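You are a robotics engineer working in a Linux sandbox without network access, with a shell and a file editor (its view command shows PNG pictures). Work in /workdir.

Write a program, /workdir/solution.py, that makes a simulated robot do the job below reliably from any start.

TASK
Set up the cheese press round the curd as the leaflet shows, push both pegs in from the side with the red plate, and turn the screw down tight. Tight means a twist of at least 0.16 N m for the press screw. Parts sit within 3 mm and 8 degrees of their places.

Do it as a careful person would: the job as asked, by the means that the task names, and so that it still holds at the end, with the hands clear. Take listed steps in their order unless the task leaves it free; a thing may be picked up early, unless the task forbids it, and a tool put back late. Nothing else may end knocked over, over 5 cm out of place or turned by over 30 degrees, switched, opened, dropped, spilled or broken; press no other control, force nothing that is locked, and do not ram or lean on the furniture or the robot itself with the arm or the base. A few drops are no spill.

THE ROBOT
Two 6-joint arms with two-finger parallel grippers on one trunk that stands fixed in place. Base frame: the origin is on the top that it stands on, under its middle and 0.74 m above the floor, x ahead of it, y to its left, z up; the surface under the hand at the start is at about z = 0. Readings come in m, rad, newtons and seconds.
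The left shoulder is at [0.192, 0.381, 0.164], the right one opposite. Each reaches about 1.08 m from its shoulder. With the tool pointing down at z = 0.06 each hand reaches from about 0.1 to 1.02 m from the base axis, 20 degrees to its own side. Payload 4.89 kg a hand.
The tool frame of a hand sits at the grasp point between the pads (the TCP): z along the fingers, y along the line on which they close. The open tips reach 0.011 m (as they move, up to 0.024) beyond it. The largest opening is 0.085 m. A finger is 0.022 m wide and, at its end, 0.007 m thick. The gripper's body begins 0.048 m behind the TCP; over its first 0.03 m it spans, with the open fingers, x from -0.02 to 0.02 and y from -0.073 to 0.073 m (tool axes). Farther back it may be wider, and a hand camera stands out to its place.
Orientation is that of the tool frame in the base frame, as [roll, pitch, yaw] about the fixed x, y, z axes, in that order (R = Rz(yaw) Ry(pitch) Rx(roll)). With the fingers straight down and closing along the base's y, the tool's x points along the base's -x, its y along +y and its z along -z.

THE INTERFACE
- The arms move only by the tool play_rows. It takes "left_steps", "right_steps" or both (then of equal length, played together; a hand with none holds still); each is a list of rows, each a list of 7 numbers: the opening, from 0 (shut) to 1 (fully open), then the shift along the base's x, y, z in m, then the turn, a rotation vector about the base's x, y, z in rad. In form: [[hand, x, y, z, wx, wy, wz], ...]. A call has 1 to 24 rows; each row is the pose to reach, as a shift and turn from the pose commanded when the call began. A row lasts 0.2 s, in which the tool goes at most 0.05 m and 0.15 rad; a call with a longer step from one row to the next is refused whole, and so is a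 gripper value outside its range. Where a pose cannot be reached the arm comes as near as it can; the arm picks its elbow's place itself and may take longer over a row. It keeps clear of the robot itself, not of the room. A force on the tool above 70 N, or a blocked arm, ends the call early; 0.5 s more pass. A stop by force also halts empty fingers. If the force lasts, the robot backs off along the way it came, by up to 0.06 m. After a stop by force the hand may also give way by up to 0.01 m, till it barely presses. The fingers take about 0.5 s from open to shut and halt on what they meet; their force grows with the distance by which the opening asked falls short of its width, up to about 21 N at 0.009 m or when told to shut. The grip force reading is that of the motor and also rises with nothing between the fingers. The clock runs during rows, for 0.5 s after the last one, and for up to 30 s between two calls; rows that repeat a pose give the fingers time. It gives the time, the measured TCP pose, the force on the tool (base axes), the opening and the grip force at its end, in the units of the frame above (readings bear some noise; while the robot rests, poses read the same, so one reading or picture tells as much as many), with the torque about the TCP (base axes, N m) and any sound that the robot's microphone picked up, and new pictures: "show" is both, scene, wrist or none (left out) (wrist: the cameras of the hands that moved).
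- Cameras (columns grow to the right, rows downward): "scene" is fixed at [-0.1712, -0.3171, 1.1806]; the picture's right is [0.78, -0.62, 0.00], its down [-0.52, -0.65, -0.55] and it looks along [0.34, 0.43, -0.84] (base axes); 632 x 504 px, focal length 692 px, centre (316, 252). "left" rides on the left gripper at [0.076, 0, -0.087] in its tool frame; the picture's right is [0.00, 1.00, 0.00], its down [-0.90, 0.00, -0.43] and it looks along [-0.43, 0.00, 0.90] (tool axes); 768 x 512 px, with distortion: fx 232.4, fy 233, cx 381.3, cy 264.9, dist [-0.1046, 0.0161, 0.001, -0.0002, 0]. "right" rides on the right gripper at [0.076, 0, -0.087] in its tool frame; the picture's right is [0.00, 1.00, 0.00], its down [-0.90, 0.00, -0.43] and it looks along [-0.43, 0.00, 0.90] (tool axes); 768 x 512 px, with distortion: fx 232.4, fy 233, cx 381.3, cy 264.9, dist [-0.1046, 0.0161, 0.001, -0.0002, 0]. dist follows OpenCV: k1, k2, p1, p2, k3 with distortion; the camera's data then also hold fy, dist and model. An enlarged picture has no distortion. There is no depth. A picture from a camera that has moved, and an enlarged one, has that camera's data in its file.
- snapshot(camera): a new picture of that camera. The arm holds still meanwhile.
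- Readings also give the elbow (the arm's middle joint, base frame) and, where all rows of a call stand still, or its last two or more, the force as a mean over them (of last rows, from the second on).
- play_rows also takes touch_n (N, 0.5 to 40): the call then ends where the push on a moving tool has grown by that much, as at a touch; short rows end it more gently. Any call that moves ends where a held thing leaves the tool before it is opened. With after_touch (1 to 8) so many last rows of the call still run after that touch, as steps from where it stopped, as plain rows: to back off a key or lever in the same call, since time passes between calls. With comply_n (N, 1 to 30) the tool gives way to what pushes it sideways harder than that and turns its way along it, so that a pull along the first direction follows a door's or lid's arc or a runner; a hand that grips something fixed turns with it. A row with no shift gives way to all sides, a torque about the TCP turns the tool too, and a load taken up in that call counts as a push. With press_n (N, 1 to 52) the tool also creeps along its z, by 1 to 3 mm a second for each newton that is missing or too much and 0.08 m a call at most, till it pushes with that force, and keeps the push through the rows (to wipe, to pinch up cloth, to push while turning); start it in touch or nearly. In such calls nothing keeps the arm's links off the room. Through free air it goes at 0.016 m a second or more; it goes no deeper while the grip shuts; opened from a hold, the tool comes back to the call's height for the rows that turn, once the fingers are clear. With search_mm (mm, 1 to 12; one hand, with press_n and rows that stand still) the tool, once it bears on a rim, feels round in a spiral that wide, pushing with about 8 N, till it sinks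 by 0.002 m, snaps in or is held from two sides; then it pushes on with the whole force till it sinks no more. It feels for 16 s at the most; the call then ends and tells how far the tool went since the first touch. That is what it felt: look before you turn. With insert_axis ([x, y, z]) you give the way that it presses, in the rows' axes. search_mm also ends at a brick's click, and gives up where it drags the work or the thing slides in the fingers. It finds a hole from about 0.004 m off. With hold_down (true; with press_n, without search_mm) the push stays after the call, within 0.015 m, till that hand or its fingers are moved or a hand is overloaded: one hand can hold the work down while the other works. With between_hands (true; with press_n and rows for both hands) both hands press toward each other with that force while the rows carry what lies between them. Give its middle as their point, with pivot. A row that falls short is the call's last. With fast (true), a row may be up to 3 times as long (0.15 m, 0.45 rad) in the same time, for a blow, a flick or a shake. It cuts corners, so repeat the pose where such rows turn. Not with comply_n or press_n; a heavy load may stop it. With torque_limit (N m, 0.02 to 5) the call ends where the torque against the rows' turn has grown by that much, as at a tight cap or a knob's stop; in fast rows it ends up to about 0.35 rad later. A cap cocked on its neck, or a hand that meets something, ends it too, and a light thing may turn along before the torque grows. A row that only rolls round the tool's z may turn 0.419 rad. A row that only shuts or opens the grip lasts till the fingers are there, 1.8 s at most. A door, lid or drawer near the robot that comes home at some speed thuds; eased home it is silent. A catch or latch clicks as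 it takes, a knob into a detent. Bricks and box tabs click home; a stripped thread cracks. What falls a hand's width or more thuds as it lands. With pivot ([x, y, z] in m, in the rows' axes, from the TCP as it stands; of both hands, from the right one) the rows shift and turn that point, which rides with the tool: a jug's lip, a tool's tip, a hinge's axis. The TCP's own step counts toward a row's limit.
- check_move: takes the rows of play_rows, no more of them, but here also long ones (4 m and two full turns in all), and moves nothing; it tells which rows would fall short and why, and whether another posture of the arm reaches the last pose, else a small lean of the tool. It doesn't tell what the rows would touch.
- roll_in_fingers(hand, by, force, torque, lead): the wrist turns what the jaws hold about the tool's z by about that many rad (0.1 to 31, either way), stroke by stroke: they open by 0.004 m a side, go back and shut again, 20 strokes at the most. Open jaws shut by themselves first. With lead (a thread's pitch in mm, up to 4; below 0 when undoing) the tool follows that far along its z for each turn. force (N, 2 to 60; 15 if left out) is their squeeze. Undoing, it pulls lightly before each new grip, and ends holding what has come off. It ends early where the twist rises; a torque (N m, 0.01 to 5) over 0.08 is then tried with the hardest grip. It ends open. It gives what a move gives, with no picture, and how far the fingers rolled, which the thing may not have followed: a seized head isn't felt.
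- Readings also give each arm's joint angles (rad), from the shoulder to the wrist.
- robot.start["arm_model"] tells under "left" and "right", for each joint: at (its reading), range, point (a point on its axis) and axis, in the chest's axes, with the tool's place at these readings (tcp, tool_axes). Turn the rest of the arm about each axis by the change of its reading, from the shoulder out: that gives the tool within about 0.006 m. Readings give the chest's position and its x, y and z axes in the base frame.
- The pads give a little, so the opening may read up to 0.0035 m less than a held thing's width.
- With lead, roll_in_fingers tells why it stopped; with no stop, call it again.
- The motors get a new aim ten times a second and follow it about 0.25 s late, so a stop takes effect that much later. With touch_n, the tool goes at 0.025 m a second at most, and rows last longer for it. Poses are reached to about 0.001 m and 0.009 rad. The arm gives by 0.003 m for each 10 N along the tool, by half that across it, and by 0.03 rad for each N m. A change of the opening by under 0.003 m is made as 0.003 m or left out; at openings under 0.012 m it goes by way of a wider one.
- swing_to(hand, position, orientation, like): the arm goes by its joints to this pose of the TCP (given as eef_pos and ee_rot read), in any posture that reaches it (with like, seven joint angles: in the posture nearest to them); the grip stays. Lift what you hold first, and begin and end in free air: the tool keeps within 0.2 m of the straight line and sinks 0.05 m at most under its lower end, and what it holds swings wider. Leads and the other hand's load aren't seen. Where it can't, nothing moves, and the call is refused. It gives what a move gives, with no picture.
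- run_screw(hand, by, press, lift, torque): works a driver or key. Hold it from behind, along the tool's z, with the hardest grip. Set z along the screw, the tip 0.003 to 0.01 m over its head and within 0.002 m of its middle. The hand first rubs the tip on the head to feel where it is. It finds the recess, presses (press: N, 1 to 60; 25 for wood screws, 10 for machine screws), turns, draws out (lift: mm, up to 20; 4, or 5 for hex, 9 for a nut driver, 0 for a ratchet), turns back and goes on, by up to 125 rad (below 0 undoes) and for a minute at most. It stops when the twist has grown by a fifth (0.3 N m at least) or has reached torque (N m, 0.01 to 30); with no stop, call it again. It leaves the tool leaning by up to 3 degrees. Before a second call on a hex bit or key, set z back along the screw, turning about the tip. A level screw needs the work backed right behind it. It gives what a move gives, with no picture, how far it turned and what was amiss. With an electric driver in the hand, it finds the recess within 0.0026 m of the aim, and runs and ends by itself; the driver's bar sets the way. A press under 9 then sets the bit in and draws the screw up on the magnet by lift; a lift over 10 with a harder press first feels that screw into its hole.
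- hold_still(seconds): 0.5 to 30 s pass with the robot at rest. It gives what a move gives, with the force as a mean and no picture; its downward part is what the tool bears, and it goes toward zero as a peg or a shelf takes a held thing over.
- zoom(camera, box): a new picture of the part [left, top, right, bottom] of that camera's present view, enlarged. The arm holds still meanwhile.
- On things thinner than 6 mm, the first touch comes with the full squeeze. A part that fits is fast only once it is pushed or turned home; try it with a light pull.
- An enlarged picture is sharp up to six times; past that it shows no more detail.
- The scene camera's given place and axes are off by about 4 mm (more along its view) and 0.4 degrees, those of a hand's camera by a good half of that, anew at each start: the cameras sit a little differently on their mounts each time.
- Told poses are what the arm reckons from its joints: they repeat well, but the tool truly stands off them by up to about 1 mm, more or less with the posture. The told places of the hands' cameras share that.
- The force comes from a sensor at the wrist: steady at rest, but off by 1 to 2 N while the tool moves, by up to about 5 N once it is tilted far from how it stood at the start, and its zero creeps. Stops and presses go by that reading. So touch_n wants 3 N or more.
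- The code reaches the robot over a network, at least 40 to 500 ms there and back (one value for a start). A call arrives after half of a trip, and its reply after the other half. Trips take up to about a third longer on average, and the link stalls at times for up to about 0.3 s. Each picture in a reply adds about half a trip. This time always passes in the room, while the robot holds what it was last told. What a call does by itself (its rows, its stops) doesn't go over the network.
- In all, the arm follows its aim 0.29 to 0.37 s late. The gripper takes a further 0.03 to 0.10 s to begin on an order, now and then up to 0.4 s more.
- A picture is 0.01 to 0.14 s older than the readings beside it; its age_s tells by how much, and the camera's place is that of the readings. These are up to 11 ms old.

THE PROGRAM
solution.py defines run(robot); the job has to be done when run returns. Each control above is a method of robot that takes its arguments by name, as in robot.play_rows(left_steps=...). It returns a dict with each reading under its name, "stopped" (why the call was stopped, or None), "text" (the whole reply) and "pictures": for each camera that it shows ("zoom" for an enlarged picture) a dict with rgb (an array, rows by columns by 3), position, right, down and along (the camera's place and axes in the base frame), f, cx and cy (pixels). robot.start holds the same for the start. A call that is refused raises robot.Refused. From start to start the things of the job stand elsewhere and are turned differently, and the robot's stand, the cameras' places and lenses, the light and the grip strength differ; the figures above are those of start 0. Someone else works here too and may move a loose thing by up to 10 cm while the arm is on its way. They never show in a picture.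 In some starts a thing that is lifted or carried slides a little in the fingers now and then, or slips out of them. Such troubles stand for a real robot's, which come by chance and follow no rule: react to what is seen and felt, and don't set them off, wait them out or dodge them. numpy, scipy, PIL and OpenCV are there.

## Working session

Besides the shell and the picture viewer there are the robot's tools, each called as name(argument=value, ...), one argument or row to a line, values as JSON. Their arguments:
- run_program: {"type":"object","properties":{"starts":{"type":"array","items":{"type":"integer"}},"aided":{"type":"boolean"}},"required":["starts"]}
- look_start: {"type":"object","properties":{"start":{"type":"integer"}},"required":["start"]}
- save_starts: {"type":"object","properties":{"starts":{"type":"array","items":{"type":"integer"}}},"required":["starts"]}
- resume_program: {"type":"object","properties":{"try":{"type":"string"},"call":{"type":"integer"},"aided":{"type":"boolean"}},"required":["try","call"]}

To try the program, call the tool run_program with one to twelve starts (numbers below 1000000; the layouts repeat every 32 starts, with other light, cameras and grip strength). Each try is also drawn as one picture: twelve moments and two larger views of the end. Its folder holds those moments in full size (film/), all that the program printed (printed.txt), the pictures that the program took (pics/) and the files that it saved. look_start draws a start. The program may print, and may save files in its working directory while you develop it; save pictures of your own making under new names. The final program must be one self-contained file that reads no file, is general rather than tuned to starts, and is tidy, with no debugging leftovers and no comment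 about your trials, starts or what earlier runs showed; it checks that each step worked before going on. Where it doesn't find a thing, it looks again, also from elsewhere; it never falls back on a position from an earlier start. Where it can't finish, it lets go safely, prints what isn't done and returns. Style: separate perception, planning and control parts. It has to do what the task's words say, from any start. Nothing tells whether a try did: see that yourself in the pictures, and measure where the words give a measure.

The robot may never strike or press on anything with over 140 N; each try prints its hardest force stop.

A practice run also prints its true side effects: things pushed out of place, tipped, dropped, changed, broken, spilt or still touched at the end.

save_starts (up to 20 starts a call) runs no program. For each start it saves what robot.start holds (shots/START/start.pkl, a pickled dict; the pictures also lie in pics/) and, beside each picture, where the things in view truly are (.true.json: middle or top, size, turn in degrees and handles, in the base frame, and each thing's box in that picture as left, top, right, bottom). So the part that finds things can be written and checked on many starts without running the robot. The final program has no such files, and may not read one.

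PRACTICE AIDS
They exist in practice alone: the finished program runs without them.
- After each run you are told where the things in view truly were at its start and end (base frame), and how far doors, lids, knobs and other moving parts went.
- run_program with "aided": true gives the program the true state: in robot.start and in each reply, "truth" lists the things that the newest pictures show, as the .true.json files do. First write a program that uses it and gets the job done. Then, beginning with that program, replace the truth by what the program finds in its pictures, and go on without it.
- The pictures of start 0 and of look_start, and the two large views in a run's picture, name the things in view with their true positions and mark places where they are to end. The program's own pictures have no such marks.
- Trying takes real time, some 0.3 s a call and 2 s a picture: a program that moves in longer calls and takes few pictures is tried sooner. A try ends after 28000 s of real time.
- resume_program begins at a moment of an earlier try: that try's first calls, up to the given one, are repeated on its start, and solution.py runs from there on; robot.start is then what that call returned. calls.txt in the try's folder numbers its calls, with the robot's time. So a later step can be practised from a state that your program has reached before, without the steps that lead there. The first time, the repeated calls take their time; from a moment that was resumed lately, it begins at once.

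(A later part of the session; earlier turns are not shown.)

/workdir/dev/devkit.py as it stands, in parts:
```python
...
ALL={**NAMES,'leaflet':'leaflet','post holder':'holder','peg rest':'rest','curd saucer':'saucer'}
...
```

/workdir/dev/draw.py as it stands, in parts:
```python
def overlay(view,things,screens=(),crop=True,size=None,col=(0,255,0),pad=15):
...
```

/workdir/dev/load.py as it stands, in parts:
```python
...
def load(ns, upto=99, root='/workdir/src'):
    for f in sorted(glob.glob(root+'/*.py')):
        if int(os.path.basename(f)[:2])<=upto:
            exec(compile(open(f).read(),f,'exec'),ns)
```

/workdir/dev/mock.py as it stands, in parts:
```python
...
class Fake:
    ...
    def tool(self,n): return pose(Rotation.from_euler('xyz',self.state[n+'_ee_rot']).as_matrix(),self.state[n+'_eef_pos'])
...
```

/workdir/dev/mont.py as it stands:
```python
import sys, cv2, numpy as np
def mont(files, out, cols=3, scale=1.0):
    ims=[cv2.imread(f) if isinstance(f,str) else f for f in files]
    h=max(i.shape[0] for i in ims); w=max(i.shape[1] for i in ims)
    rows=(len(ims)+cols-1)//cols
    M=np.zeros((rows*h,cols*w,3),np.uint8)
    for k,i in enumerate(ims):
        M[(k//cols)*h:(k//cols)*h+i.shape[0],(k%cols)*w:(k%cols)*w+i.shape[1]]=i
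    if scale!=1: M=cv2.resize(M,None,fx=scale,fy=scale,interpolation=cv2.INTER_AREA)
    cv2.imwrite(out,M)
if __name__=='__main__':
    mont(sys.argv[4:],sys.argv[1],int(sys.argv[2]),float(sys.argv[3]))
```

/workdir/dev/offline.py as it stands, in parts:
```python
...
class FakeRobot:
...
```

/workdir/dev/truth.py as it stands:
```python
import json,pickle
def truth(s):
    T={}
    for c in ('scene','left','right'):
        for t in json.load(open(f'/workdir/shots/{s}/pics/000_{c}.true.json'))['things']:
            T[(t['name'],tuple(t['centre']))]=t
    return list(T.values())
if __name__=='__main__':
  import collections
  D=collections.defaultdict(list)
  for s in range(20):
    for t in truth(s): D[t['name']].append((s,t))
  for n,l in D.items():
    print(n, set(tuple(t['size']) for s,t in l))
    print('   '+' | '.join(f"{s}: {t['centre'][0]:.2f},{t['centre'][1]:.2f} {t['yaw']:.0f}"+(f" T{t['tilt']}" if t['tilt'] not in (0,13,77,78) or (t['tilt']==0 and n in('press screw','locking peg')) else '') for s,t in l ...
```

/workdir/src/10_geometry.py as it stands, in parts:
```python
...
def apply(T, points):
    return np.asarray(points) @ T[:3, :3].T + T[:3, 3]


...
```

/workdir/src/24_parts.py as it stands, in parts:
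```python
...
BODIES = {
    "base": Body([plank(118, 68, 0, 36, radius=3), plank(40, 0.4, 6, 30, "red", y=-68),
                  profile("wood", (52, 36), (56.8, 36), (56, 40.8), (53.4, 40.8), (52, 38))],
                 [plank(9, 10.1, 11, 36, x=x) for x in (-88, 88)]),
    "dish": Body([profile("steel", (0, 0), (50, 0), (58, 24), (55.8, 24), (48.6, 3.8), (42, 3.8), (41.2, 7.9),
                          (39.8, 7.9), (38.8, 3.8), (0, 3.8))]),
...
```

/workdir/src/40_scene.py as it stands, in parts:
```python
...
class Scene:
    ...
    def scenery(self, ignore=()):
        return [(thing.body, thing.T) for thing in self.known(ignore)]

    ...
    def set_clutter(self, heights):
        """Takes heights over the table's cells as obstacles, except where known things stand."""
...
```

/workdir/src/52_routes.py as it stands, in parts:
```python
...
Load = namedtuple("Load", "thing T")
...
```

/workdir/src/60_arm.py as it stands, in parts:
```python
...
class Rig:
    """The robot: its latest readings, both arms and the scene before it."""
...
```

```bash
cd /workdir && cat runs/024_start3/log.txt | cut -c1-150 | grep -v "go touch 5 -> False" | awk '{ if ($0 ~ /refit|held/) { split($0,a," "); } print }' | grep -E "==|TROUBLE|STOP|seat|pushed|base|curd|screw|roll|--|relocate|calib|END"
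```

```text
[53 87s c18] |     found | hoop 0.89 [0.39 0.51] | saucer 0.88 [0.41 0.64] | dish 0.81 [0.26 0.54] | holder 0.70 [0.44 0.06] | base 0.69 [0.36 0.31]
[53 87s c40] |     found | peg 0.95 [ 0.56 -0.04] | peg 0.94 [0.21 0.15] | curd 0.88 [0.31 0.67] | follower 0.80 [0.15 0.27] | post 0.77 [0.48 0.37] |
[65 146s c45]   calibrate right True 5 [-1.9  1.9  0.7] [-0.2 -0.   4.5]
[79 182s c47]   calibrate left True 5 [0.3 1.9 1.6] [-3.6 -0.4 -2.1]
[79 182s c51] == dish dish left cost 1.25 g0.00 w5/23 tilt 19 side 0 at [0.262 0.543 0.011] park -1.0
[93 206s c53]     refit base 0.76 v2 d[ 0.9 -0.3 -0.4] r0 e[ 0.1 -0.6 -0.8]
[96 209s c54]     refit base 0.75 v2 d[-0.2  0.   0. ] r4 e[-0.1 -0.6 -0.8]
[98 214s c54]   pushed dish [0.2 0.2 2.5]
[102 219s c54]   seat dish True [0.1 0.3 4.2]
[102 219s c55] == drainer drainer left cost 1.48 g0.00 w76/85 tilt 0 side 0 at [0.145 0.682 0.01 ] park -1.0
[116 243s c56]     refit base 0.81 v2 d[-0.6  0.1 -0.1] r4 e[-0.7 -0.5 -0.9]
[119 245s c57]     refit base 0.82 v2 d[ 0.2 -0.2  0.3] r0 e[-0.5 -0.7 -0.6]
[121 250s c57]   pushed drainer [-0.1  0.6  2.6]
[125 255s c58]   seat drainer True [-0.1  0.5  6.7]
[125 255s c59] == curd curd left cost 1.36 g0.00 w56/74 tilt 0 side 0 at [0.316 0.669 0.019] park -1.0
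[128 261s c59]     refit curd 0.84 v1 d[-0.6 -0.  -0.8] r0 e[ 0.  -0.8  0. ]
[130 262s c59]     refit curd 0.88 v1 d[ 0.1  0.2 -0.1] r0 e[ 0.1 -0.6 -0.1]
[136 271s c59]     held curd 0.63 d[-3.9 -0.3 11. ] r[  0. -27.   0.] e[  2.5   2.9 -10.3]
[140 280s c60]     held curd 0.65 d[-0.   0.   0.3] r[-0. 15. -0.] e[  4.3  -0.2 -11.5]
[140 280s c60]     refit base 0.84 v2 d[0.1 0.2 0.2] r0 e[-0.5 -0.5 -0.3]
[143 282s c61]     held curd 0.66 d[ 0.2  0.  -0.3] r[ 0. -9. -0.] e[  3.7   0.3 -10.9]
[143 282s c61]     refit base 0.84 v2 d[ 0.2  0.  -0.2] r0 e[-0.3 -0.5 -0.6]
[145 287s c61]   pushed curd [0.3 0.3 1.1]
[149 292s c61]     refit curd 0.84 v1 d[-3.8 -0.2  0.5] r1 e[-0.2  0.1  0.2]
[149 292s c61]   seat curd False [0.8 4.2 0.6]
[149 292s c61] TROUBLE the curd does not seem to sit right
[149 292s c61] -- look_again [0.359 0.305 0.063]
[159 315s c64]     refit screw 0.57 v3 d[-0.   0.6  0. ] r22 e[ 0.5  0.5 -1.4]
[159 315s c78] |     found | screw 0.57 [0.25 0.07]
[159 315s c78]   seat curd False [0.6 4.2 1.8]
[159 315s c83] == curd curd right cost 2.47 g0.00 w56/74 tilt 0 side 0 at [0.358 0.305 0.064] park -1.0
[165 358s c84]     refit curd 0.72 v1 d[0. 0. 0.] r0 e[-0.8  0.4  0.7]
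[166 358s c84]     relocate True
[168 360s c84]     refit curd 0.59 v1 d[0. 0. 0.] r0 e[-0.7 -0.   0.8]
[169 360s c85]     relocate True
[175 370s c85]     held curd 0.46 d[-0.8  0.2  2.7] r[ -2. -51.  -2.] e[ 0.6  0.9 -1.3]
[178 372s c86]     held curd 0.50 d[ 0.  -0.1  0.4] r[  0. -22.   0.] e[ 0.5  0.3 -2.2]
[178 372s c86]     refit base 0.92 v2 d[ 0.1 -0.2 -0.2] r1 e[-0.8 -0.3 -0. ]
[181 375s c87]     held curd 0.53 d[-0.2  0.1  0. ] r[-1. 12. -0.] e[ 0.2  0.8 -1.8]
[181 375s c88]     refit base 0.92 v2 d[ 0.1  0.2 -0.3] r2 e[-0.7 -0.1 -0.3]
[183 379s c88]   pushed curd [0.2 0.3 2.8]
[187 384s c88]     refit curd 0.72 v1 d[-0.5 -1.4  0.6] r1 e[-0.2 -0.4  0.1]
[187 384s c88]   seat curd True [0.8 1.4 3.6]
[187 384s c88] == hoop hoop left cost 0.83 g0.00 w67/85 tilt 0 side 0 at [0.392 0.51  0.027] park -1.0
[203 411s c90]     refit base 0.90 v2 d[ 0.3 -0.1  0.1] r2 e[-0.4 -0.2 -0.2]
[206 414s c90]     refit base 0.90 v2 d[-0.1  0.1  0. ] r0 e[-0.6 -0.1 -0.2]
[208 420s c90]   pushed hoop [1.1 0.1 2.5]
[212 426s c91]   seat hoop True [ 1.4  0.5 10. ]
[212 426s c91] == follower follower left cost 1.10 g0.35 w22/40 tilt 20 side 0 at [0.155 0.266 0.016] park -1.0
[217 438s c92]     relocate True
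[220 440s c92]     relocate True
[229 454s c93]     refit base 0.92 v2 d[-0.3 -0.5 -0.6] r6 e[-0.9 -0.6 -0.8]
[232 456s c93]     refit base 0.89 v2 d[-0.   0.1  0.1] r7 e[-0.9 -0.6 -0.7]
[234 461s c93]   pushed follower [-0.6  0.9  3.3]
[238 466s c94]   seat follower True [-0.1  1.2  2.6]
[238 466s c94] == block block left cost 0.34 g0.00 w40/58 tilt 0 side 0 at [0.332 0.085 0.013] park -1.0
[253 487s c95]     refit base 0.89 v2 d[ 0.2 -0.   0.4] r0 e[-0.7 -0.6 -0.3]
[256 489s c95]     refit base 0.90 v2 d[-0.  -0.2 -0.4] r0 e[-0.7 -0.7 -0.7]
[258 493s c95]   pushed block [0.3 0.1 3.8]
[262 499s c95]   seat block True [1.  0.3 4.2]
[262 499s c95] == post post left cost 0.23 g0.00 w20/38 tilt 0 side -1 at [0.476 0.369 0.096] park -1.0
[278 522s c96]     refit base 0.95 v2 d[0.1 0.3 0.4] r0 e[-0.6 -0.4 -0.3]
[281 524s c96]     refit base 0.95 v2 d[-0.3  0.1 -0.2] r0 e[-0.8 -0.4 -0.4]
[283 530s c96]   pushed post [-2.1  0.7  5.9]
[287 535s c96]   seat post True [-1.7  0.7 11.7]
[287 535s c96] == post post left cost 0.32 g0.00 w20/38 tilt 0 side 1 at [ 0.083 -0.067  0.098] park -1.0
[303 562s c97]     refit base 0.95 v2 d[-0.1 -0.   0.1] r1 e[-0.9 -0.4 -0.4]
[306 564s c97]     refit base 0.96 v2 d[ 0.1 -0.2  0. ] r0 e[-0.9 -0.6 -0.3]
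[308 569s c97]   pushed post [-3.   0.5  6.7]
[312 574s c97]   seat post True [-2.3  0.7  4.8]
[312 574s c98] == beam beam left cost 1.58 g0.35 w36/54 tilt 20 side 0 at [0.238 0.333 0.015] park -1.0
[328 600s c98]     refit base 0.94 v2 d[0.3 0.8 1.5] r2 e[-0.5  0.2  1.1]
[331 601s c99]     refit base 0.95 v2 d[-0.  -0.3  0.4] r1 e[-0.5 -0.2  1.5]
[334 610s c99]   pushed beam [-3.1  0.8 10.9]
[338 616s c99]   seat beam True [-2.8  0.8  5.6]
[338 616s c100] == peg peg left cost 1.12 g0.35 w16/34 tilt 14 side 1 at [0.214 0.15  0.006] park -1.0
[352 635s c100]     refit base 0.82 v2 d[ 0.1 -0.3 -2.1] r1 e[-0.5 -0.5 -0.5]
[355 637s c100]     refit base 0.81 v2 d[-0.   0.2  0.1] r1 e[-0.5 -0.3 -0.4]
[357 644s c101]   pushed peg [-0.7  0.3  3.2]
[361 650s c101]   seat peg True [ 0.7  0.4 28.2]
[362 650s c101] -- push_home 
[369 661s c101] == peg peg left cost 1.71 g0.00 w16/34 tilt 7 side -1 at [ 0.556 -0.041  0.007] park -1.0
[384 686s c102]     refit base 0.68 v2 d[0. 0. 0.] r0 e[-0.5 -0.3 -0.4]
[385 686s c104]     relocate_press True
[388 689s c104]     refit base 0.79 v2 d[-1.2 -0.4  0.6] r2 e[-0.5 -0.5  0. ]
[390 696s c104]   pushed peg [-0.4  0.6  3. ]
[394 701s c104]   seat peg True [-0.1  0.3  8. ]
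[395 701s c105] == screw screw left cost 0.60 g0.00 w52/70 tilt 31 side 0 at [0.249 0.065 0.015] park -1.0
[399 712s c105]     refit screw 0.62 v1 d[0. 0. 0.] r0 e[ 0.6  0.5 -1.3]
[400 712s c106] |     found | screw 0.52 [0.25 0.06]
[400 712s c106]     relocate True
[402 715s c106]     refit screw 0.64 v1 d[0. 0. 0.] r0 e[ 0.4 -0.3 -1.6]
[403 715s c107] |     found | screw 0.55 [0.25 0.06]
[403 715s c107]     relocate True
[409 726s c107]     held screw 0.76 d[ 1.1 -1.   1.1] r[  3.  40. -19.] e[ 1.7 -0.6 -1.2]
[413 736s c108]     held screw 0.81 d[-1.2 -0.   1.6] r[ 1.  7. -0.] e[ 2.5  0.4 -2.1]
[413 736s c108]     refit base 0.79 v2 d[-0.2  0.  -0.2] r6 e[-0.8 -0.5 -0.2]
[416 738s c108]     held screw 0.80 d[0.2 0.  0.3] r[ 1. 13. -1.] e[ 3.1  0.9 -2.3]
[416 738s c108]     refit base 0.82 v2 d[0.4 0.  0.2] r3 e[-0.4 -0.4  0. ]
[419 746s c108]   pushed screw [-1.2  0.4  1.7]
[423 751s c108]     refit screw 0.56 v1 d[-1.4 -0.5  1.5] r36 e[-0.4 -0.4 -0.1]
[423 751s c108]   seat screw True [0.4 1.1 7.2]
[423 751s c108] -- tighten 
[427 756s c109]   screw gap 8.7 e[ 0.9 -0.2 -2.7]
[430 828s c109]     roll None 18.326 [362.1 303.7 222.9]
[431 892s c109]     roll None 15.708 [363.1 303.6 224.1]
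[432 892s c109]   STOP roll_in_fingers the twist at the wrist rose to the torque asked for
[432 928s c109]     roll the twist at the wrist rose to the torque asked for 4.049 [362.3 303.7 224.2]
[436 932s c109] TROUBLE the screw is not where it was put
[436 932s c109] -- look_again [0.362 0.305 0.179]
[446 954s c111]     refit base 0.57 v4 d[0. 0. 0.] r0 e[-2.4  0.6  0. ]
[446 954s c114]     relocate_press True
[446 954s c114]     refit screw 0.28 v4 d[0. 0. 0.] r0 e[-0.7  0.2  6.8]
[446 954s c115] -- push_home 
[454 978s c115] -- tighten 
[458 982s c116]   screw gap -2.1 e[ 0.4  0.2 -2.6]
[461 987s c116]   STOP roll_in_fingers the twist at the wrist rose to the torque asked for
[461 999s c116]     roll the twist at the wrist rose to the torque asked for 0.017 [363.2 304.6 217.9]
[465 1003s c116]   screw gap -2.3 e[ 0.6 -0.7 -2.9]
[465 1003s c116] -- look_again [0.364 0.304 0.169]
[476 1028s c118]     refit screw 0.55 v4 d[-0.9  0.5  0.9] r4 e[-0.1 -0.4 -2. ]
[479 1043s c119] END
```

```bash
cd /workdir && cat src/30_camera.py; cat dev/offline.py dev/draw.py dev/devkit.py
```

```text
# ======================================================================================
# Perception: pictures, and fitting the models' edges to them
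# ======================================================================================


# Ranges of warmth, greenness and brightness, as logarithms relative to the table's colour.
COLOURS = {"table": ((-0.14, 0.17), (-0.05, 0.05), (-1.0, 0.6)), "blue": ((-2, -0.14), (-0.12, 0.06), (-3, 1)),
           "green": ((-2, 0.1), (0.12, 1), (-2, 1)), "red": ((0.3, 3), (-1, -0.13), (-2, 1)),
           "wood": ((0.42, 1.3), (0.005, 0.17), (-1.0, 1)), "brass": ((0.35, 3), (0.0, 0.5), (-1.4, 1)),
           "brown": ((0.48, 1.4), (-0.12, -0.005), (-1.6, 0.1)), "cream": ((0.36, 0.72), (0.0, 0.09), (-0.6, 1)),
           "white": ((0.17, 0.5), (-0.04, 0.03), (-0.9, 1)), "paper": ((0.2, 0.7), (-0.04, 0.07), (-0.3, 1)),
           "steel": ((0.15, 0.62), (-0.045, 0.035), (-2, 1)), "black": ((-0.1, 0.58), (-0.08, 0.05), (-3, -0.55))}
COLOUR_SOFTNESS = (0.1, 0.025, 0.2)


def tints_of(rgb):
    r, g, b = np.moveaxis(np.log(np.asarray(rgb, np.float32) + 10), -1, 0)
    return np.stack([r - b, g - (r + b) / 2, (r + g + b) / 3], -1)


def likeness(tints, colour):
    """How well tints go with a colour, from 0 to 1."""
    (low, high), soft = np.float32(COLOURS[colour]).T, np.float32(COLOUR_SOFTNESS)
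    a, b, c = np.moveaxis(np.clip(np.minimum(tints - low, high - tints) / soft + 0.5, 0, 1), -1, 0)
    return a * b * c


class Camera:
    """How a camera truly sits on its mount, and the tint in which it shows the table."""

    def __init__(self):
        self.correction = np.eye(4)
        self.doubt = np.array([2.5 * MM] * 3 + [0.004] * 3)
        self.samples = []

    def learn_table(self, rgb):
        tints = tints_of(rgb[::6, ::6]).reshape(-1, 3)
        self.samples.append(tints[(tints[:, 0] < -0.1) & (tints[:, 2] > 4.2)])

    def table_tint(self, tints):
        """The table's tint in one picture, whose exposure is its own."""
        table = np.median(np.vstack(self.samples), 0)
        tints = tints[::4, ::4].reshape(-1, 3)
        alike = (np.abs(tints - table) < (0.08, 0.03, 0.8)).all(1)
        return np.float32([*table[:2], np.percentile(tints[alike, 2], 60) if alike.mean() > 0.03 else table[2]])


class View:
    """One undistorted picture with its camera, the tools' poses and the robot's shapes at that moment."""

    def __init__(self, picture, camera, told, tools, screens):
        self.rgb = np.ascontiguousarray(picture["rgb"], np.uint8)
        self.camera, self.told, self.tools, self.screens = camera, told, tools, screens
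        self.lens = np.array([[picture["f"], 0, picture["cx"] - 0.5], [0, picture["f"], picture["cy"] - 0.5], [0, 0, 1]])
        self.size = np.array(self.rgb.shape[1::-1])
        self.levels = {}

    @property
    def pose(self):
        return self.told @ self.camera.correction

    @property
    def eye(self):
        return self.pose[:3, 3]

    @cached_property
    def tints(self):
        tints = tints_of(cv2.GaussianBlur(self.rgb, (0, 0), 0.8))
        return tints - self.camera.table_tint(tints)

    @cached_property
    def unscreened(self):
        """A mask of the pixels that show no part of the robot."""
        columns, rows = np.meshgrid(*[np.arange(3.5, n, 8) for n in self.size])
        rays = unit(np.stack([columns, rows, 1 + 0 * rows], -1).reshape(-1, 3) @ (self.pose[:3, :3] @ np.linalg.inv(self.lens)).T)
        far = np.minimum(self.eye[2] / np.maximum(-rays[:, 2], 1e-3), 0.85)[:, None]
        robot = hidden(self.eye + far * rays, self.eye, self.screens) | hidden(self.eye + 0.16 * rays, self.eye, self.screens)
        robot = cv2.dilate(robot.reshape(rows.shape).astype(np.float32), np.ones((3, 3)))
        return 1 - cv2.resize(robot, tuple(self.size), interpolation=cv2.INTER_LINEAR).round()

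    def project(self, points):
        """Pixel positions of points; far outside the picture for those behind the camera."""
        p = apply(inverse(self.pose), points) @ self.lens.T
        return np.where(p[..., 2:] > 0.01, p[..., :2] / np.maximum(p[..., 2:], 0.01), -1e4)

    def shows(self, pixels, border=2):
        return np.all((pixels >= border) & (pixels <= self.size - 1 - border), -1)

    def colours_at(self, pixels, blur):
        """Colours at an array of pixel positions, in the picture smoothed by about `blur` pixels."""
        level = max(0, int(round(2 * np.log2(max(blur, 0.7) / 0.7))))
        if level not in self.levels:
            self.levels[level] = cv2.GaussianBlur(self.rgb.astype(np.float32), (0, 0), 0.7 * 2 ** (level / 2))
        return cv2.remap(self.levels[level], pixels.astype(np.float32), None, cv2.INTER_LINEAR,
                         borderMode=cv2.BORDER_REPLICATE)


class Guess:
    """A body's pose, in the base frame or in the frame of the tool that carries it.

    `doubt` holds the spreads of its shift and turn along the axes of `pivot`."""

    def __init__(self, body, T, doubt, pivot=None, carrier=None):
        self.body, self.T, self.carrier = body, T, carrier
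        self.doubt = np.asarray(doubt, float)
        self.pivot = shift(apply(T, body.middle)) if pivot is None else pivot
        self.moved = np.zeros(6)
        self.support, self.seen = 0.0, 0.0

    def carried(self, view, T):
        return view.tools[self.carrier] @ T if self.carrier else T

    def move(self, step):
        self.T = self.pivot @ shift(step[:3]) @ turn(step[3:]) @ inverse(self.pivot) @ self.T
        self.pivot = self.pivot @ shift(step[:3])
        self.moved += step


Probes = namedtuple("Probes", "point slope weight scale offsets strength")


def probe_edges(view, body, T, screens, span):
    """Look for edges in the picture, up to `span` to each side of the body's visible outline."""
    outline = body.outline(apply(inverse(T), view.eye))
    point, tangent, normal = apply(T, outline.point), outline.tangent @ T[:3, :3].T, outline.normal @ T[:3, :3].T
    keep = view.shows(view.project(point), 4)
    keep[keep] = ~hidden(point[keep] + 0.3 * MM * normal[keep], view.eye, [(body, T)] + screens)
    if keep.sum() < 4:
        return None
    point, tangent, weight = point[keep], tangent[keep], outline.weight[keep]
    pixel = view.project(point)
    motion = np.stack([(view.project(point + 1e-5 * axis) - pixel) / 1e-5 for axis in np.eye(3)], -1)
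    along = np.einsum("nij,nj->ni", motion, tangent)
    across = unit(along)[:, ::-1] * [1, -1]
    slope = np.einsum("ni,nij->nj", across, motion)
    scale = np.linalg.norm(slope, axis=1)
    weight = weight * np.clip(np.linalg.norm(along, axis=1) / scale, 0, 1)

    reach = max(span * np.median(scale), 4.0)
    stride = max(reach / 24, 0.5)
    ticks = np.arange(-int(reach / stride) - 2, int(reach / stride) + 3) * stride
    rung = unit(along) * max(stride, min(0.4 * MM * np.median(scale), 2.5))
    profile = sum(view.colours_at((pixel + k * rung)[:, None] + ticks[:, None] * across[:, None], stride)
                  for k in (-1, 0, 1)) / 3
    profile = np.log(profile + 25)
    change = (profile[:, 2:] - profile[:, :-2]) / (2 * stride) * max(stride, 1.0)
    bright = change.mean(-1)
    contrast = np.sqrt(bright ** 2 + 3 * np.sum((change - bright[..., None]) ** 2, -1))
    before, here, after = contrast[:, :-2], contrast[:, 1:-1], contrast[:, 2:]
    peaks = np.where((here > before) & (here >= after), here, 0)
    best = np.argsort(-peaks, axis=1)[:, :6]
    before, here, after, peaks = (np.take_along_axis(a, best, 1) for a in (before, here, after, peaks))
    offsets = ticks[2:-2][best] + stride * np.clip(0.5 * (after - before) / (2 * here - before - after + 1e-9), -1, 1)
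    strength = peaks ** 2 / (peaks ** 2 + 0.025 ** 2) * np.sqrt(peaks / (peaks.max(1, keepdims=True) + 1e-9))
    return Probes(point, slope, weight, scale, offsets, strength)


def twist_slopes(probes, pivot):
    """How each probe's edge moves in the picture with a shift and turn along the pivot's axes."""
    lever = np.cross(probes.point - pivot[:3, 3], probes.slope)
    return np.hstack([probes.slope @ pivot[:3, :3], lever @ pivot[:3, :3]])


def fit_edges(guesses, views, scenery=(), spans=(6 * MM, 2.5 * MM, MM), cameras=()):
    """Move the guesses (and correct the given cameras) till their edges meet those in the views.

    Each guess is left with `support`, the share of its outline that was found."""
    doubt = np.concatenate([g.doubt for g in guesses] + [c.doubt for c in cameras])
    corrected = np.zeros(6 * len(cameras))
    for span in spans:
        found, rows, owner = [], [], []
        for view, (i, guess) in itertools.product(views, enumerate(guesses)):
            screens = [(g.body, g.carried(view, g.T)) for g in guesses if g is not guess] + list(scenery) + view.screens
            probes = probe_edges(view, guess.body, guess.carried(view, guess.T), screens, span)
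            if probes is not None:
                row = np.zeros((len(probes.point), len(doubt)))
                row[:, 6 * i:6 * i + 6] = twist_slopes(probes, guess.carried(view, guess.pivot))
                if view.camera in cameras:
                    column = 6 * (len(guesses) + cameras.index(view.camera))
                    row[:, column:column + 6] = -twist_slopes(probes, view.pose)
                found.append(probes)
                rows.append(row)
                owner += [i] * len(row)
        if not found:
            for guess in guesses:
                guess.support = guess.seen = 0.0
            return guesses
        probes, slopes, owner = join(found), np.vstack(rows), np.array(owner)
        moved = np.concatenate([g.moved for g in guesses] + [corrected])
        noise = np.hypot(0.4 * MM * probes.scale, 1.0)
        step = np.zeros(len(doubt))
        for width in np.geomspace(0.6 * span, 0.15 * span, 14):
            sigma = np.maximum(width * probes.scale, 0.9)
            share = probes.strength * np.exp(-0.5 * ((probes.offsets - (slopes @ step)[:, None]) / sigma[:, None]) ** 2)
            total = share.sum(1)
            target = np.sum(share * probes.offsets, 1) / (total + 1e-12)
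            weight = probes.weight * total / (total + 0.15) / (noise ** 2 + sigma ** 2)
            step = np.linalg.solve((slopes.T * weight) @ slopes + np.diag(doubt ** -2),
                                   slopes.T @ (weight * target) - moved * doubt ** -2)
        miss = np.abs(probes.offsets - (slopes @ step)[:, None]) / np.maximum(0.5 * MM * probes.scale, 1.2)[:, None]
        met = np.max(np.minimum(1.5 * probes.strength, 1) * np.exp(-0.5 * miss ** 4), 1)
        for i, guess in enumerate(guesses):
            guess.move(step[6 * i:6 * i + 6])
            weight = probes.weight[owner == i]
            guess.seen = weight.sum()
            guess.support = float(weight @ met[owner == i] / (guess.seen + 5))
        corrected += step[6 * len(guesses):]
        for camera, change in zip(cameras, step[6 * len(guesses):].reshape(-1, 6)):
            camera.correction = camera.correction @ shift(change[:3]) @ turn(change[3:])
    return guesses


def colour_votes(kind, T, view, scenery):
    """For the points of a thing's surface that a view should show: their colours, and how well the view agrees."""
    points, normals, colours = skin_of(kind)
    points, normals = apply(T, points), normals @ T[:3, :3].T
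    pixels = view.project(points)
    shown = view.shows(pixels) & (np.sum(normals * unit(view.eye - points), 1) > 0.25) & colours.astype(bool)
    shown[shown] = ~hidden(points[shown] + MM * normals[shown], view.eye, [(BODIES[kind], T)] + scenery + view.screens)
    columns, rows = np.round(pixels[shown]).astype(int).T
    tints, colours = view.tints[rows, columns], colours[shown]
    votes = np.zeros(len(colours))
    for colour in set(colours):
        votes[colours == colour] = likeness(tints[colours == colour], colour)
    return colours, votes


def colour_match(kind, T, views, scenery):
    """The share of a thing's surface that has the right colour in the views."""
    votes = np.concatenate([colour_votes(kind, T, view, scenery)[1] for view in views])
    return votes.sum() / (len(votes) + 2)
import sys,pickle,collections,time,types,os; sys.path.insert(0,'/workdir/dev')
from load import load; load(globals())
exec(open('/workdir/dev/devkit.py').read())
from mont import mont
from truth import truth as truth_of
class FakeRobot:
    class Refused(Exception): pass
    def __init__(self,s): self.start=pickle.load(open(f'/workdir/shots/{s}/start.pkl','rb'))
    def zoom(self,camera,box): return dict(pictures=dict(zoom=dict(rgb=self.start['pictures'][camera]['rgb'],f=194.6,cx=381.15,cy=265.4)))
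def rig_of(s):
    rig=Rig(FakeRobot(s)); S=rig.scene
    if os.path.exists(f'/workdir/viz/found{s}.pkl'):
        for kind,T,sc in pickle.load(open(f'/workdir/viz/found{s}.pkl','rb'))[0]:
            next(t for t in S.parts+S.bystanders if t.kind==kind and t.T is None).T=T
    fill_from_truth(S,truth_of(s)); return rig
def overlay(view,things,screens=(),crop=True,size=None,col=(0,255,0),pad=15):
    im=view.rgb[...,::-1].copy(); allp=[]
    for body,T in things:
        o=body.outline(apply(inverse(T),view.eye)); p=apply(T,o.point); n=o.normal@T[:3,:3].T
        k=~hidden(p+0.3*MM*n,view.eye,list(things)+list(screens)+view.screens)
        allp.append((view.project(p[k]),o.weight[k]))
    uv=np.vstack([a for a,w in allp]); w=np.concatenate([w for a,w in allp]); ok=view.shows(uv,0); uv=uv[ok]; w=w[ok]
    lo=np.zeros(2,int); s=1
    if crop and len(uv):
        lo=np.maximum(uv.min(0)-pad,0).astype(int); hi=np.minimum(uv.max(0)+pad,view.size).astype(int)
        im=im[lo[1]:hi[1],lo[0]:hi[0]]
    if size:
        s=min(size[0]/im.shape[1],size[1]/im.shape[0]); im=cv2.resize(im,None,fx=s,fy=s,interpolation=cv2.INTER_CUBIC if s>1 else cv2.INTER_AREA)
    for (u,v),ww in zip((uv-lo+0.5)*s-0.5,w):
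        if ww>0.1: cv2.circle(im,(int(round(u*16)),int(round(v*16))),14,col if ww>0.8 else (255,0,255),-1,cv2.LINE_AA,4)
    return im
# ---- development helpers (not part of the final program)
import pickle, sys, time
sys.path.insert(0,'/workdir/dev')
exec(open('/workdir/dev/draw.py').read())
NAMES={'cheese press base':'base','whey dish':'dish','drainer':'drainer','round curd':'curd','mould hoop':'hoop','follower':'follower','pressure block':'block','press post':'post','cross beam':'beam','locking peg':'peg','press screw':'screw'}
ALL={**NAMES,'leaflet':'leaflet','post holder':'holder','peg rest':'rest','curd saucer':'saucer'}
def truth_pose(t):
    kind=ALL[t['name']]; b=BODIES[kind]; yaw=np.radians(t['yaw']); tilt=np.radians(t['tilt'])
    if kind=='peg': R=turn(Z,yaw)@turn(X,np.radians(84.6))
    elif kind=='screw' and tilt>1: R=turn(Z,yaw)@turn(X,tilt)
    else: R=turn(Z,yaw)
    T=shift(t['centre'])@R@shift(-b.middle)
    return shift(-lowest_point(kind,T)*Z)@T
def fill_from_truth(scene,truth):
    shape=np.round((scene.HIGH-scene.LOW)/scene.CELL).astype(int)[:2]
    H=np.zeros(shape); gx,gy=np.meshgrid(*[scene.LOW[i]+np.arange(shape[i])*scene.CELL for i in (0,1)],indexing='ij')
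    for t in truth:
        if t['name'] in ALL:
            k=ALL[t['name']]; th=[x for x in scene.parts+scene.bystanders if x.kind==k]
            if not any(x.T is not None and np.linalg.norm(x.middle-t['centre'])<0.03 for x in th):
                for x in th:
                    if x.T is None: x.T=truth_pose(t); break
        else:
            p=apply(inverse(shift(t['centre'])@turn(Z,np.radians(t['yaw']))),np.stack([gx,gy,0*gx],-1)); s=t['size']
            m=(np.abs(p[...,0])<s[0]/2)&(np.abs(p[...,1])<s[1]/2)
            H=np.where(m,np.maximum(H,t['foot_top_z'][1]),H)
    scene.set_clutter(H); scene.left_edge=max(0.475,scene.base.T[1,3]+0.5)
def fmt(T): return f"{np.round(T[:3,3]*1000,1)} z{np.round(T[:3,2],3)} yaw {np.degrees(np.arctan2(T[1,0],T[0,0])):.1f}"
```

```bash
cd /workdir && ls runs/024_start7/pics | head -12; ls runs/024_start7/pics | wc -l; sed -n 225,236p runs/024_start7/calls.txt | cut -c1-200; cat dev/mont.py dev/load.py; cat src/20_solids.py
```

```text
000_left.json
000_left.png
000_right.json
000_right.png
000_scene.json
000_scene.png
001_zoom.json
001_zoom.png
002_zoom.json
002_zoom.png
003_zoom.json
003_zoom.png
354
225 455.9 s play_rows
226 456.1 s zoom
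227 456.5 s zoom
228 458.3 s play_rows
229 458.5 s zoom
230 458.8 s zoom
231 460.4 s play_rows
232 462.1 s play_rows
233 463.7 s play_rows
234 465.5 s play_rows
235 467.2 s play_rows
236 468.5 s play_rows
import sys, cv2, numpy as np
def mont(files, out, cols=3, scale=1.0):
    ims=[cv2.imread(f) if isinstance(f,str) else f for f in files]
    h=max(i.shape[0] for i in ims); w=max(i.shape[1] for i in ims)
    rows=(len(ims)+cols-1)//cols
    M=np.zeros((rows*h,cols*w,3),np.uint8)
    for k,i in enumerate(ims):
        M[(k//cols)*h:(k//cols)*h+i.shape[0],(k%cols)*w:(k%cols)*w+i.shape[1]]=i
    if scale!=1: M=cv2.resize(M,None,fx=scale,fy=scale,interpolation=cv2.INTER_AREA)
    cv2.imwrite(out,M)
if __name__=='__main__':
    mont(sys.argv[4:],sys.argv[1],int(sys.argv[2]),float(sys.argv[3]))
import glob,sys,os
def load(ns, upto=99, root='/workdir/src'):
    for f in sorted(glob.glob(root+'/*.py')):
        if int(os.path.basename(f)[:2])<=upto:
            exec(compile(open(f).read(),f,'exec'),ns)
# ======================================================================================
# Solids: the shapes that parts and grippers are modelled from
# ======================================================================================

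Ridges = namedtuple("Ridges", "point tangent normal1 normal2 radius")
Outline = namedtuple("Outline", "point tangent normal weight")


def join(items):
    return type(items[0])(*[np.concatenate(field) for field in zip(*items)])


def spread(length, spacing, least=2):
    """Fractions spread evenly over a length."""
    n = max(least, int(round(length / spacing)))
    return (np.arange(n) + 0.5) / n


def straight_ridge(a, b, normal1, normal2, radius, spacing):
    a, b = np.asarray(a, float), np.asarray(b, float)
    t = 0.06 + 0.88 * spread(np.linalg.norm(b - a), spacing, 4)[:, None]
    same = np.ones_like(t)
    return Ridges(a + t * (b - a), same * unit(b - a), same * normal1, same * normal2, same[:, 0] * radius)


class Solid:
    """A shape in its own frame, which stands at `place` in the frame of its body."""

    def __init__(self, colour, place, low, high):
        self.colour = colour
        self.place = np.eye(4) if place is None else place
        self.unplace = inverse(self.place)
        self.low, self.high = np.asarray(low, float), np.asarray(high, float)

    def depth(self, points):
        """Signed distance from the surface, negative inside."""
        return self.local_depth(apply(self.unplace, points))

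    def placed(self, ridges):
        R = self.place[:3, :3].T
        return Ridges(apply(self.place, ridges.point), ridges.tangent @ R, ridges.normal1 @ R,
                      ridges.normal2 @ R, ridges.radius)

    def corners(self):
        return apply(self.place, list(itertools.product(*zip(self.low, self.high))))

    @cached_property
    def hull(self):
        """Points whose convex hull is about that of the solid."""
        return np.vstack([self.ridges(0.008).point, self.corners() if isinstance(self, Block) else np.zeros((0, 3))])

    def limbs(self, eye, spacing):
        """Where a curved surface turns away from the eye."""
        return []


class Block(Solid):
    """A box with rounded edges, or with a bevel (inset, height) round its top."""

    def __init__(self, low, high, colour="black", radius=0.0, bevel=None, place=None):
        super().__init__(colour, place, low, high)
        self.middle, self.half = (self.low + self.high) / 2, (self.high - self.low) / 2
        self.radius, self.bevel = radius, bevel

    def local_depth(self, points):
        q = np.abs(points - self.middle) - self.half + self.radius
        outside = np.maximum(q, 0)
        d = (np.sqrt(np.einsum("...i,...i", outside, outside)) - self.radius
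             + np.minimum(np.maximum(np.maximum(q[..., 0], q[..., 1]), q[..., 2]), 0))
        if self.bevel:
            nz, nr = unit(self.bevel)
            side = np.maximum(q[..., 0], q[..., 1]) - self.radius
            d = np.maximum(d, nr * side + nz * (points[..., 2] - self.high[2] + self.bevel[1]))
        return d

    def ridges(self, spacing):
        found = []
        axes = np.eye(3)
        for i, s, t in itertools.product(range(3), (-1, 1), (-1, 1)):
            j, k = (i + 1) % 3, (i + 2) % 3
            n1, n2 = s * axes[j], t * axes[k]
            centre = self.middle + (n1 + n2) * (self.half - self.radius)
            reach = axes[i] * (self.half - self.radius)
            if self.bevel and (n1 + n2)[2] > 0:
                side = n1 + n2 - Z
                slope = unit(side * self.bevel[1] + Z * self.bevel[0])
                foot, brim = centre - Z * self.bevel[1], centre - side * self.bevel[0]
                short = reach - axes[i] * self.bevel[0]
                found += [straight_ridge(foot - reach, foot + reach, side, slope, 0, spacing),
                          straight_ridge(brim - short, brim + short, slope, Z, 0, spacing)]
            else:
                found.append(straight_ridge(centre - reach, centre + reach, n1, n2, self.radius, spacing))
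        return self.placed(join(found))

    def skin(self, spacing):
        points, normals = [], []
        for i, s in itertools.product(range(3), (-1, 1)):
            ticks = [self.low[a] + 2 * self.half[a] * spread(2 * self.half[a], spacing) for a in range(3)]
            ticks[i] = [self.middle[i] + s * self.half[i]]
            points.append(np.array(list(itertools.product(*ticks))))
            normals.append(np.tile(s * np.eye(3)[i], (len(points[-1]), 1)))
        return apply(self.place, np.vstack(points)), np.vstack(normals) @ self.place[:3, :3].T


class Lathe(Solid):
    """A solid of revolution about z. Its profile is a counter-clockwise loop of (r, z[, rounding])."""

    def __init__(self, profile, colour=None, place=None):
        self.start = np.array([v[:2] for v in profile], float)
        self.rounding = np.array([v[2] if len(v) > 2 else 0.0 for v in profile])
        self.step = np.roll(self.start, -1, 0) - self.start
        self.normal = unit(self.step[:, ::-1] * [1, -1])
        self.faces = np.flatnonzero(2 * self.start[:, 0] + self.step[:, 0] > 0)
        r = self.start[:, 0].max()
        super().__init__(colour, place, (-r, -r, self.start[:, 1].min()), (r, r, self.start[:, 1].max()))

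    def rounded(self, i):
        """The centre of the rounding at a vertex, and the normals of the faces that meet there."""
        n1, n2 = self.normal[i - 1], self.normal[i]
        return self.start[i] - self.rounding[i] * (n1 + n2) / (1 + n1 @ n2), n1, n2

    @cached_property
    def section(self):
        """The profile with its roundings cut off, as rows of (r, z, step in r, step in z)."""
        points = []
        for i, radius in enumerate(self.rounding):
            centre, n1, n2 = self.rounded(i)
            points += [centre + radius * unit(n) for n in (n1, n1 + n2, n2)] if radius else [centre]
        rows = np.hstack([points, np.roll(points, -1, 0) - points])
        return rows[2 * rows[:, 0] + rows[:, 2] > 0]

    def local_depth(self, points):
        r, z = np.hypot(points[..., 0], points[..., 1]), points[..., 2]
        nearest = np.full(r.shape, np.inf)
        inside = np.zeros(r.shape, bool)
        for r0, z0, dr, dz in self.section:
            pr, pz = r - r0, z - z0
            t = np.clip((pr * dr + pz * dz) / (dr * dr + dz * dz), 0, 1)
            nearest = np.minimum(nearest, (pr - t * dr) ** 2 + (pz - t * dz) ** 2)
            if dz:
                inside ^= ((pz < 0) != (pz < dz)) & (pr < pz * dr / dz)
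        return np.where(inside, -1, 1) * np.sqrt(nearest)

    @staticmethod
    def revolve(rz, angles):
        rz = np.broadcast_to(rz, (len(angles), 2))
        return np.column_stack([rz[:, 0] * np.cos(angles), rz[:, 0] * np.sin(angles), rz[:, 1]])

    def ridges(self, spacing):
        found = []
        for i in np.flatnonzero(self.start[:, 0] > 0):
            centre, n1, n2 = self.rounded(i)
            a = 2 * np.pi * spread(2 * np.pi * self.start[i, 0], spacing, 16)
            found.append(Ridges(self.revolve(centre, a), self.revolve((1, 0), a + np.pi / 2), self.revolve(n1, a),
                                self.revolve(n2, a), np.full(len(a), self.rounding[i])))
        return self.placed(join(found))

    def limbs(self, eye, spacing):
        eye = apply(self.unplace, eye)
        R = self.place[:3, :3].T
        found = []
        for i in self.faces:
            (r, z), (nr, nz), length = self.start[i], self.normal[i], np.linalg.norm(self.step[i])
            cosine = (nr * r - nz * (eye[2] - z)) / (nr * np.hypot(eye[0], eye[1]) + 1e-12)
            if nr > 0.3 and abs(cosine) < 0.95 and length > 3 * MM:
                rz = self.start[i] + (0.1 + 0.8 * spread(length, spacing / 2)[:, None]) * self.step[i]
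                for sign in (-1, 1):
                    a = np.full(len(rz), np.arctan2(eye[1], eye[0]) + sign * np.arccos(cosine))
                    found.append(Outline(apply(self.place, self.revolve(rz, a)),
                                         self.revolve(unit(self.step[i]), a) @ R,
                                         self.revolve(self.normal[i], a) @ R, np.ones(len(a))))
        return found

    def skin(self, spacing):
        points, normals = [], []
        for i in self.faces:
            for k, t in enumerate(spread(np.linalg.norm(self.step[i]), spacing, 1)):
                rz = self.start[i] + t * self.step[i]
                a = 2 * np.pi * spread(2 * np.pi * rz[0], spacing, 6) + k + i
                points.append(self.revolve(rz, a))
                normals.append(self.revolve(self.normal[i], a))
        return apply(self.place, np.vstack(points)), np.vstack(normals) @ self.place[:3, :3].T


class Star(Lathe):
    """A disc with rounded edges whose rim waves in and out by `wave`; it is solid out to the lobes' tips."""

    def __init__(self, radius, low, high, rounding, lobes, wave, colour):
        super().__init__([(0, low), (radius, low, rounding), (radius, high, rounding), (0, high)], colour)
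        self.lobes, self.wave = lobes, wave

    def inset(self, points):
        """How far the rim lies inside the circle of the tips, in the direction of points."""
        return self.wave * (1 - np.cos(self.lobes * np.arctan2(points[..., 1], points[..., 0])))

    def local_depth(self, points):
        return super().local_depth(points + self.inset(points)[..., None] * unit(points * [1, 1, 0]))

    def ridges(self, spacing):
        r = super().ridges(spacing)
        out = unit(r.point * [1, 1, 0])
        rim = r.point + (r.radius - self.inset(r.point))[:, None] * out
        slope = -self.wave * self.lobes * np.sin(self.lobes * np.arctan2(out[:, 1], out[:, 0]))
        tangent = unit(r.tangent * np.hypot(rim[:, :1], rim[:, 1:2]) + slope[:, None] * out)
        side = np.cross(tangent, Z)
        normals = [np.where(np.abs(n[:, 2:]) > 0.5, n, side) for n in (r.normal1, r.normal2)]
        return Ridges(rim - r.radius[:, None] * side, tangent, *normals, r.radius)

    def limbs(self, eye, spacing):
        return []


class Body:
    """Solids joined together, less the holes cut from them; solids without a colour are not looked for."""

    def __init__(self, solids, holes=(), spacing=3 * MM):
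        self.solids, self.holes, self.spacing = list(solids), list(holes), spacing
        corners = np.vstack([s.corners() for s in self.solids])
        self.low, self.high = corners.min(0), corners.max(0)
        self.middle = (self.low + self.high) / 2
        self.radius = np.linalg.norm(self.high - self.middle)

    def depth(self, points, within=np.inf):
        """Signed distance of points; beyond `within` it is only a lower bound."""
        points = np.asarray(points)
        gap = np.maximum(np.abs(points - self.middle) - (self.high - self.middle), 0)
        d = np.sqrt(np.einsum("...i,...i", gap, gap))
        near = d <= within
        if near.any():
            p = points[near]
            exact = np.min([s.depth(p) for s in self.solids], axis=0)
            for hole in self.holes:
                exact = np.maximum(exact, -hole.depth(p))
            d[near] = exact
        return d

    @cached_property
    def ridges(self):
        found = [s.ridges(self.spacing) for s in self.solids if s.colour]
        for hole in self.holes:
            rim = hole.ridges(self.spacing / 2)
            mouth = np.abs(np.min([s.depth(rim.point) for s in self.solids], axis=0)) < 0.2 * MM
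            rim = Ridges(*[field[mouth] for field in rim])
            opens1 = (np.min([s.depth(rim.point + MM * rim.normal1) for s in self.solids], axis=0) > 0.5 * MM)[:, None]
            found.append(rim._replace(normal1=np.where(opens1, rim.normal1, -rim.normal1),
                                      normal2=np.where(opens1, -rim.normal2, rim.normal2)))
        return join(found)

    def outline(self, eye):
        """The edges that may show to an eye at this place, hidden or not."""
        r = self.ridges
        sight = unit(eye - r.point)
        facing1, facing2 = np.sum(r.normal1 * sight, 1) > 0, np.sum(r.normal2 * sight, 1) > 0
        crest = unit(r.normal1 + r.normal2)
        across = unit(np.cross(r.tangent, sight))
        across *= np.sign(np.sum(across * crest, 1))[:, None]
        contour = facing1 != facing2
        normal = np.where(contour[:, None], across, crest)
        weight = np.where(contour, 1.0, np.where(r.radius > 0, 0.05, 0.6))
        keep = facing1 | facing2
        found = Outline((r.point + r.radius[:, None] * normal)[keep], r.tangent[keep], normal[keep], weight[keep])
        return join([found] + [limb for s in self.solids for limb in s.limbs(eye, self.spacing)])

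    def skin(self, spacing):
        """Points on the outside, with their normals and colours."""
        points, normals, colours = [], [], []
        for s in self.solids:
            p, n = s.skin(spacing)
            outside = (self.depth(p + 0.6 * MM * n) > 0.3 * MM) & (self.depth(p) < 1.2 * MM)
            points.append(p[outside])
            normals.append(n[outside])
            colours += [s.colour] * int(outside.sum())
        return np.vstack(points), np.vstack(normals), np.array(colours, object)


def hidden(points, eye, things):
    """Which points are screened from the eye by one of the (body, pose) things."""
    reach = np.linalg.norm(eye - points, axis=1)
    sight = (eye - points) / reach[:, None]
    steps = np.concatenate([0.5 * MM * 1.15 ** np.arange(28), np.arange(0.025, 0.2, 0.004), np.arange(0.2, 0.7, 0.012)])
    slack = np.minimum(0.015 * steps, MM) - 0.1 * MM
    screened = np.zeros(len(points), bool)
    for body, T in things:
        to_middle = apply(T, body.middle) - points
        along = np.clip(np.sum(to_middle * sight, 1), 0, reach)
        rays = np.flatnonzero(~screened & (np.linalg.norm(to_middle - along[:, None] * sight, axis=1) < body.radius))
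        ray, step = np.nonzero((np.abs(steps - along[rays, None]) < body.radius) & (steps < reach[rays, None] - 0.015))
        ray = rays[ray]
        samples = apply(inverse(T), points[ray] + steps[step, None] * sight[ray])
        screened[ray[body.depth(samples, MM) < slack[step]]] = True
    return screened
```

```bash
cd /workdir && cat > dev/replay.py <<'E'
# load a spied run: R=Run('024_start7'); R.at(n) -> (rig, view) for the look made at call n
exec(open('/workdir/dev/offline.py').read())
import glob, json
class Run:
    def __init__(self,name):
        self.dir='/workdir/runs/'+name; self.looks=[]
        with open(self.dir+'/looks.pkl','rb') as f:
            while True:
                try: self.looks.append(pickle.load(f))
                except EOFError: break
        pics=sorted(glob.glob(self.dir+'/pics/*_zoom.png'),key=lambda p:int(os.path.basename(p).split('_')[0]))[2:]
        for l,p in zip(self.looks,pics): l['pic']=p
        self.by={l['n']:l for l in self.looks}
        self.rig=Rig(FakeRobot(0)); self.cks=sorted(glob.glob(self.dir+'/ck*.pkl'))
    def restore(self,ck):
        rig=self.rig; S=rig.scene; things=S.parts+S.bystanders; S.left_edge=ck['edge']; rig.state.update(ck['state'])
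        for t,v in zip(things,ck['things']): t.T,t.held,t.fitted,t.side=v
        for a,c in zip(rig.arms,ck['arms']):
            a.camera.correction=c['corr']; a.aim=c['aim']; a.opening=c['opening']; a.camera.samples=[np.tile(c['table'],(5,1))]
            a.load=c['load'] and Load(things[c['load'][0]],c['load'][1])
        if ck.get('heights') is not None: S.set_clutter(ck['heights'])
        return rig
    def ck(self,n): return self.restore(pickle.load(open(f'{self.dir}/ck{n:04d}.pkl','rb')))
    def view(self,n):
        l=self.by[n]; self.restore(l); self.arm=arm=next(a for a in self.rig.arms if a.name==l['arm']); K=l['lens']
        self.truth=l['truth']
        v=arm.view(dict(rgb=cv2.imread(l['pic'])[...,::-1],f=K[0,0],cx=K[0,2]+0.5,cy=K[1,2]+0.5)); v.tints; return v
    def views(self,*ns): return [self.view(n) for n in ns]
    def between(self,a,b): return [n for n in self.by if a<=n<=b]
    def err(self,kind,T):
        c=[np.array(t['centre'])-apply(T,BODIES[kind].middle) for t in self.truth if ALL.get(t['name'])==kind]
        return np.round(-min(c,key=np.linalg.norm)*1000,1) if c else None
mm=lambda v: np.round(np.asarray(v)*1000,1)
E
cat > /tmp/a.py <<'E'
exec(open('/workdir/dev/replay.py').read())
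R=Run('024_start7'); ims=[]
for ns in ((226,227),(229,230),(237,238)):
    vs=R.views(*ns); S=R.rig.scene; a=R.arm
    for v in vs: ims.append(overlay(v,[(S.base.body,S.base.T),(a.load.thing.body,a.tool@a.load.T)],S.scenery([S.base]),crop=False))
mont(ims,'/tmp/m.png',2,0.9)
E
python /tmp/a.py
```

```text
(no output)
```

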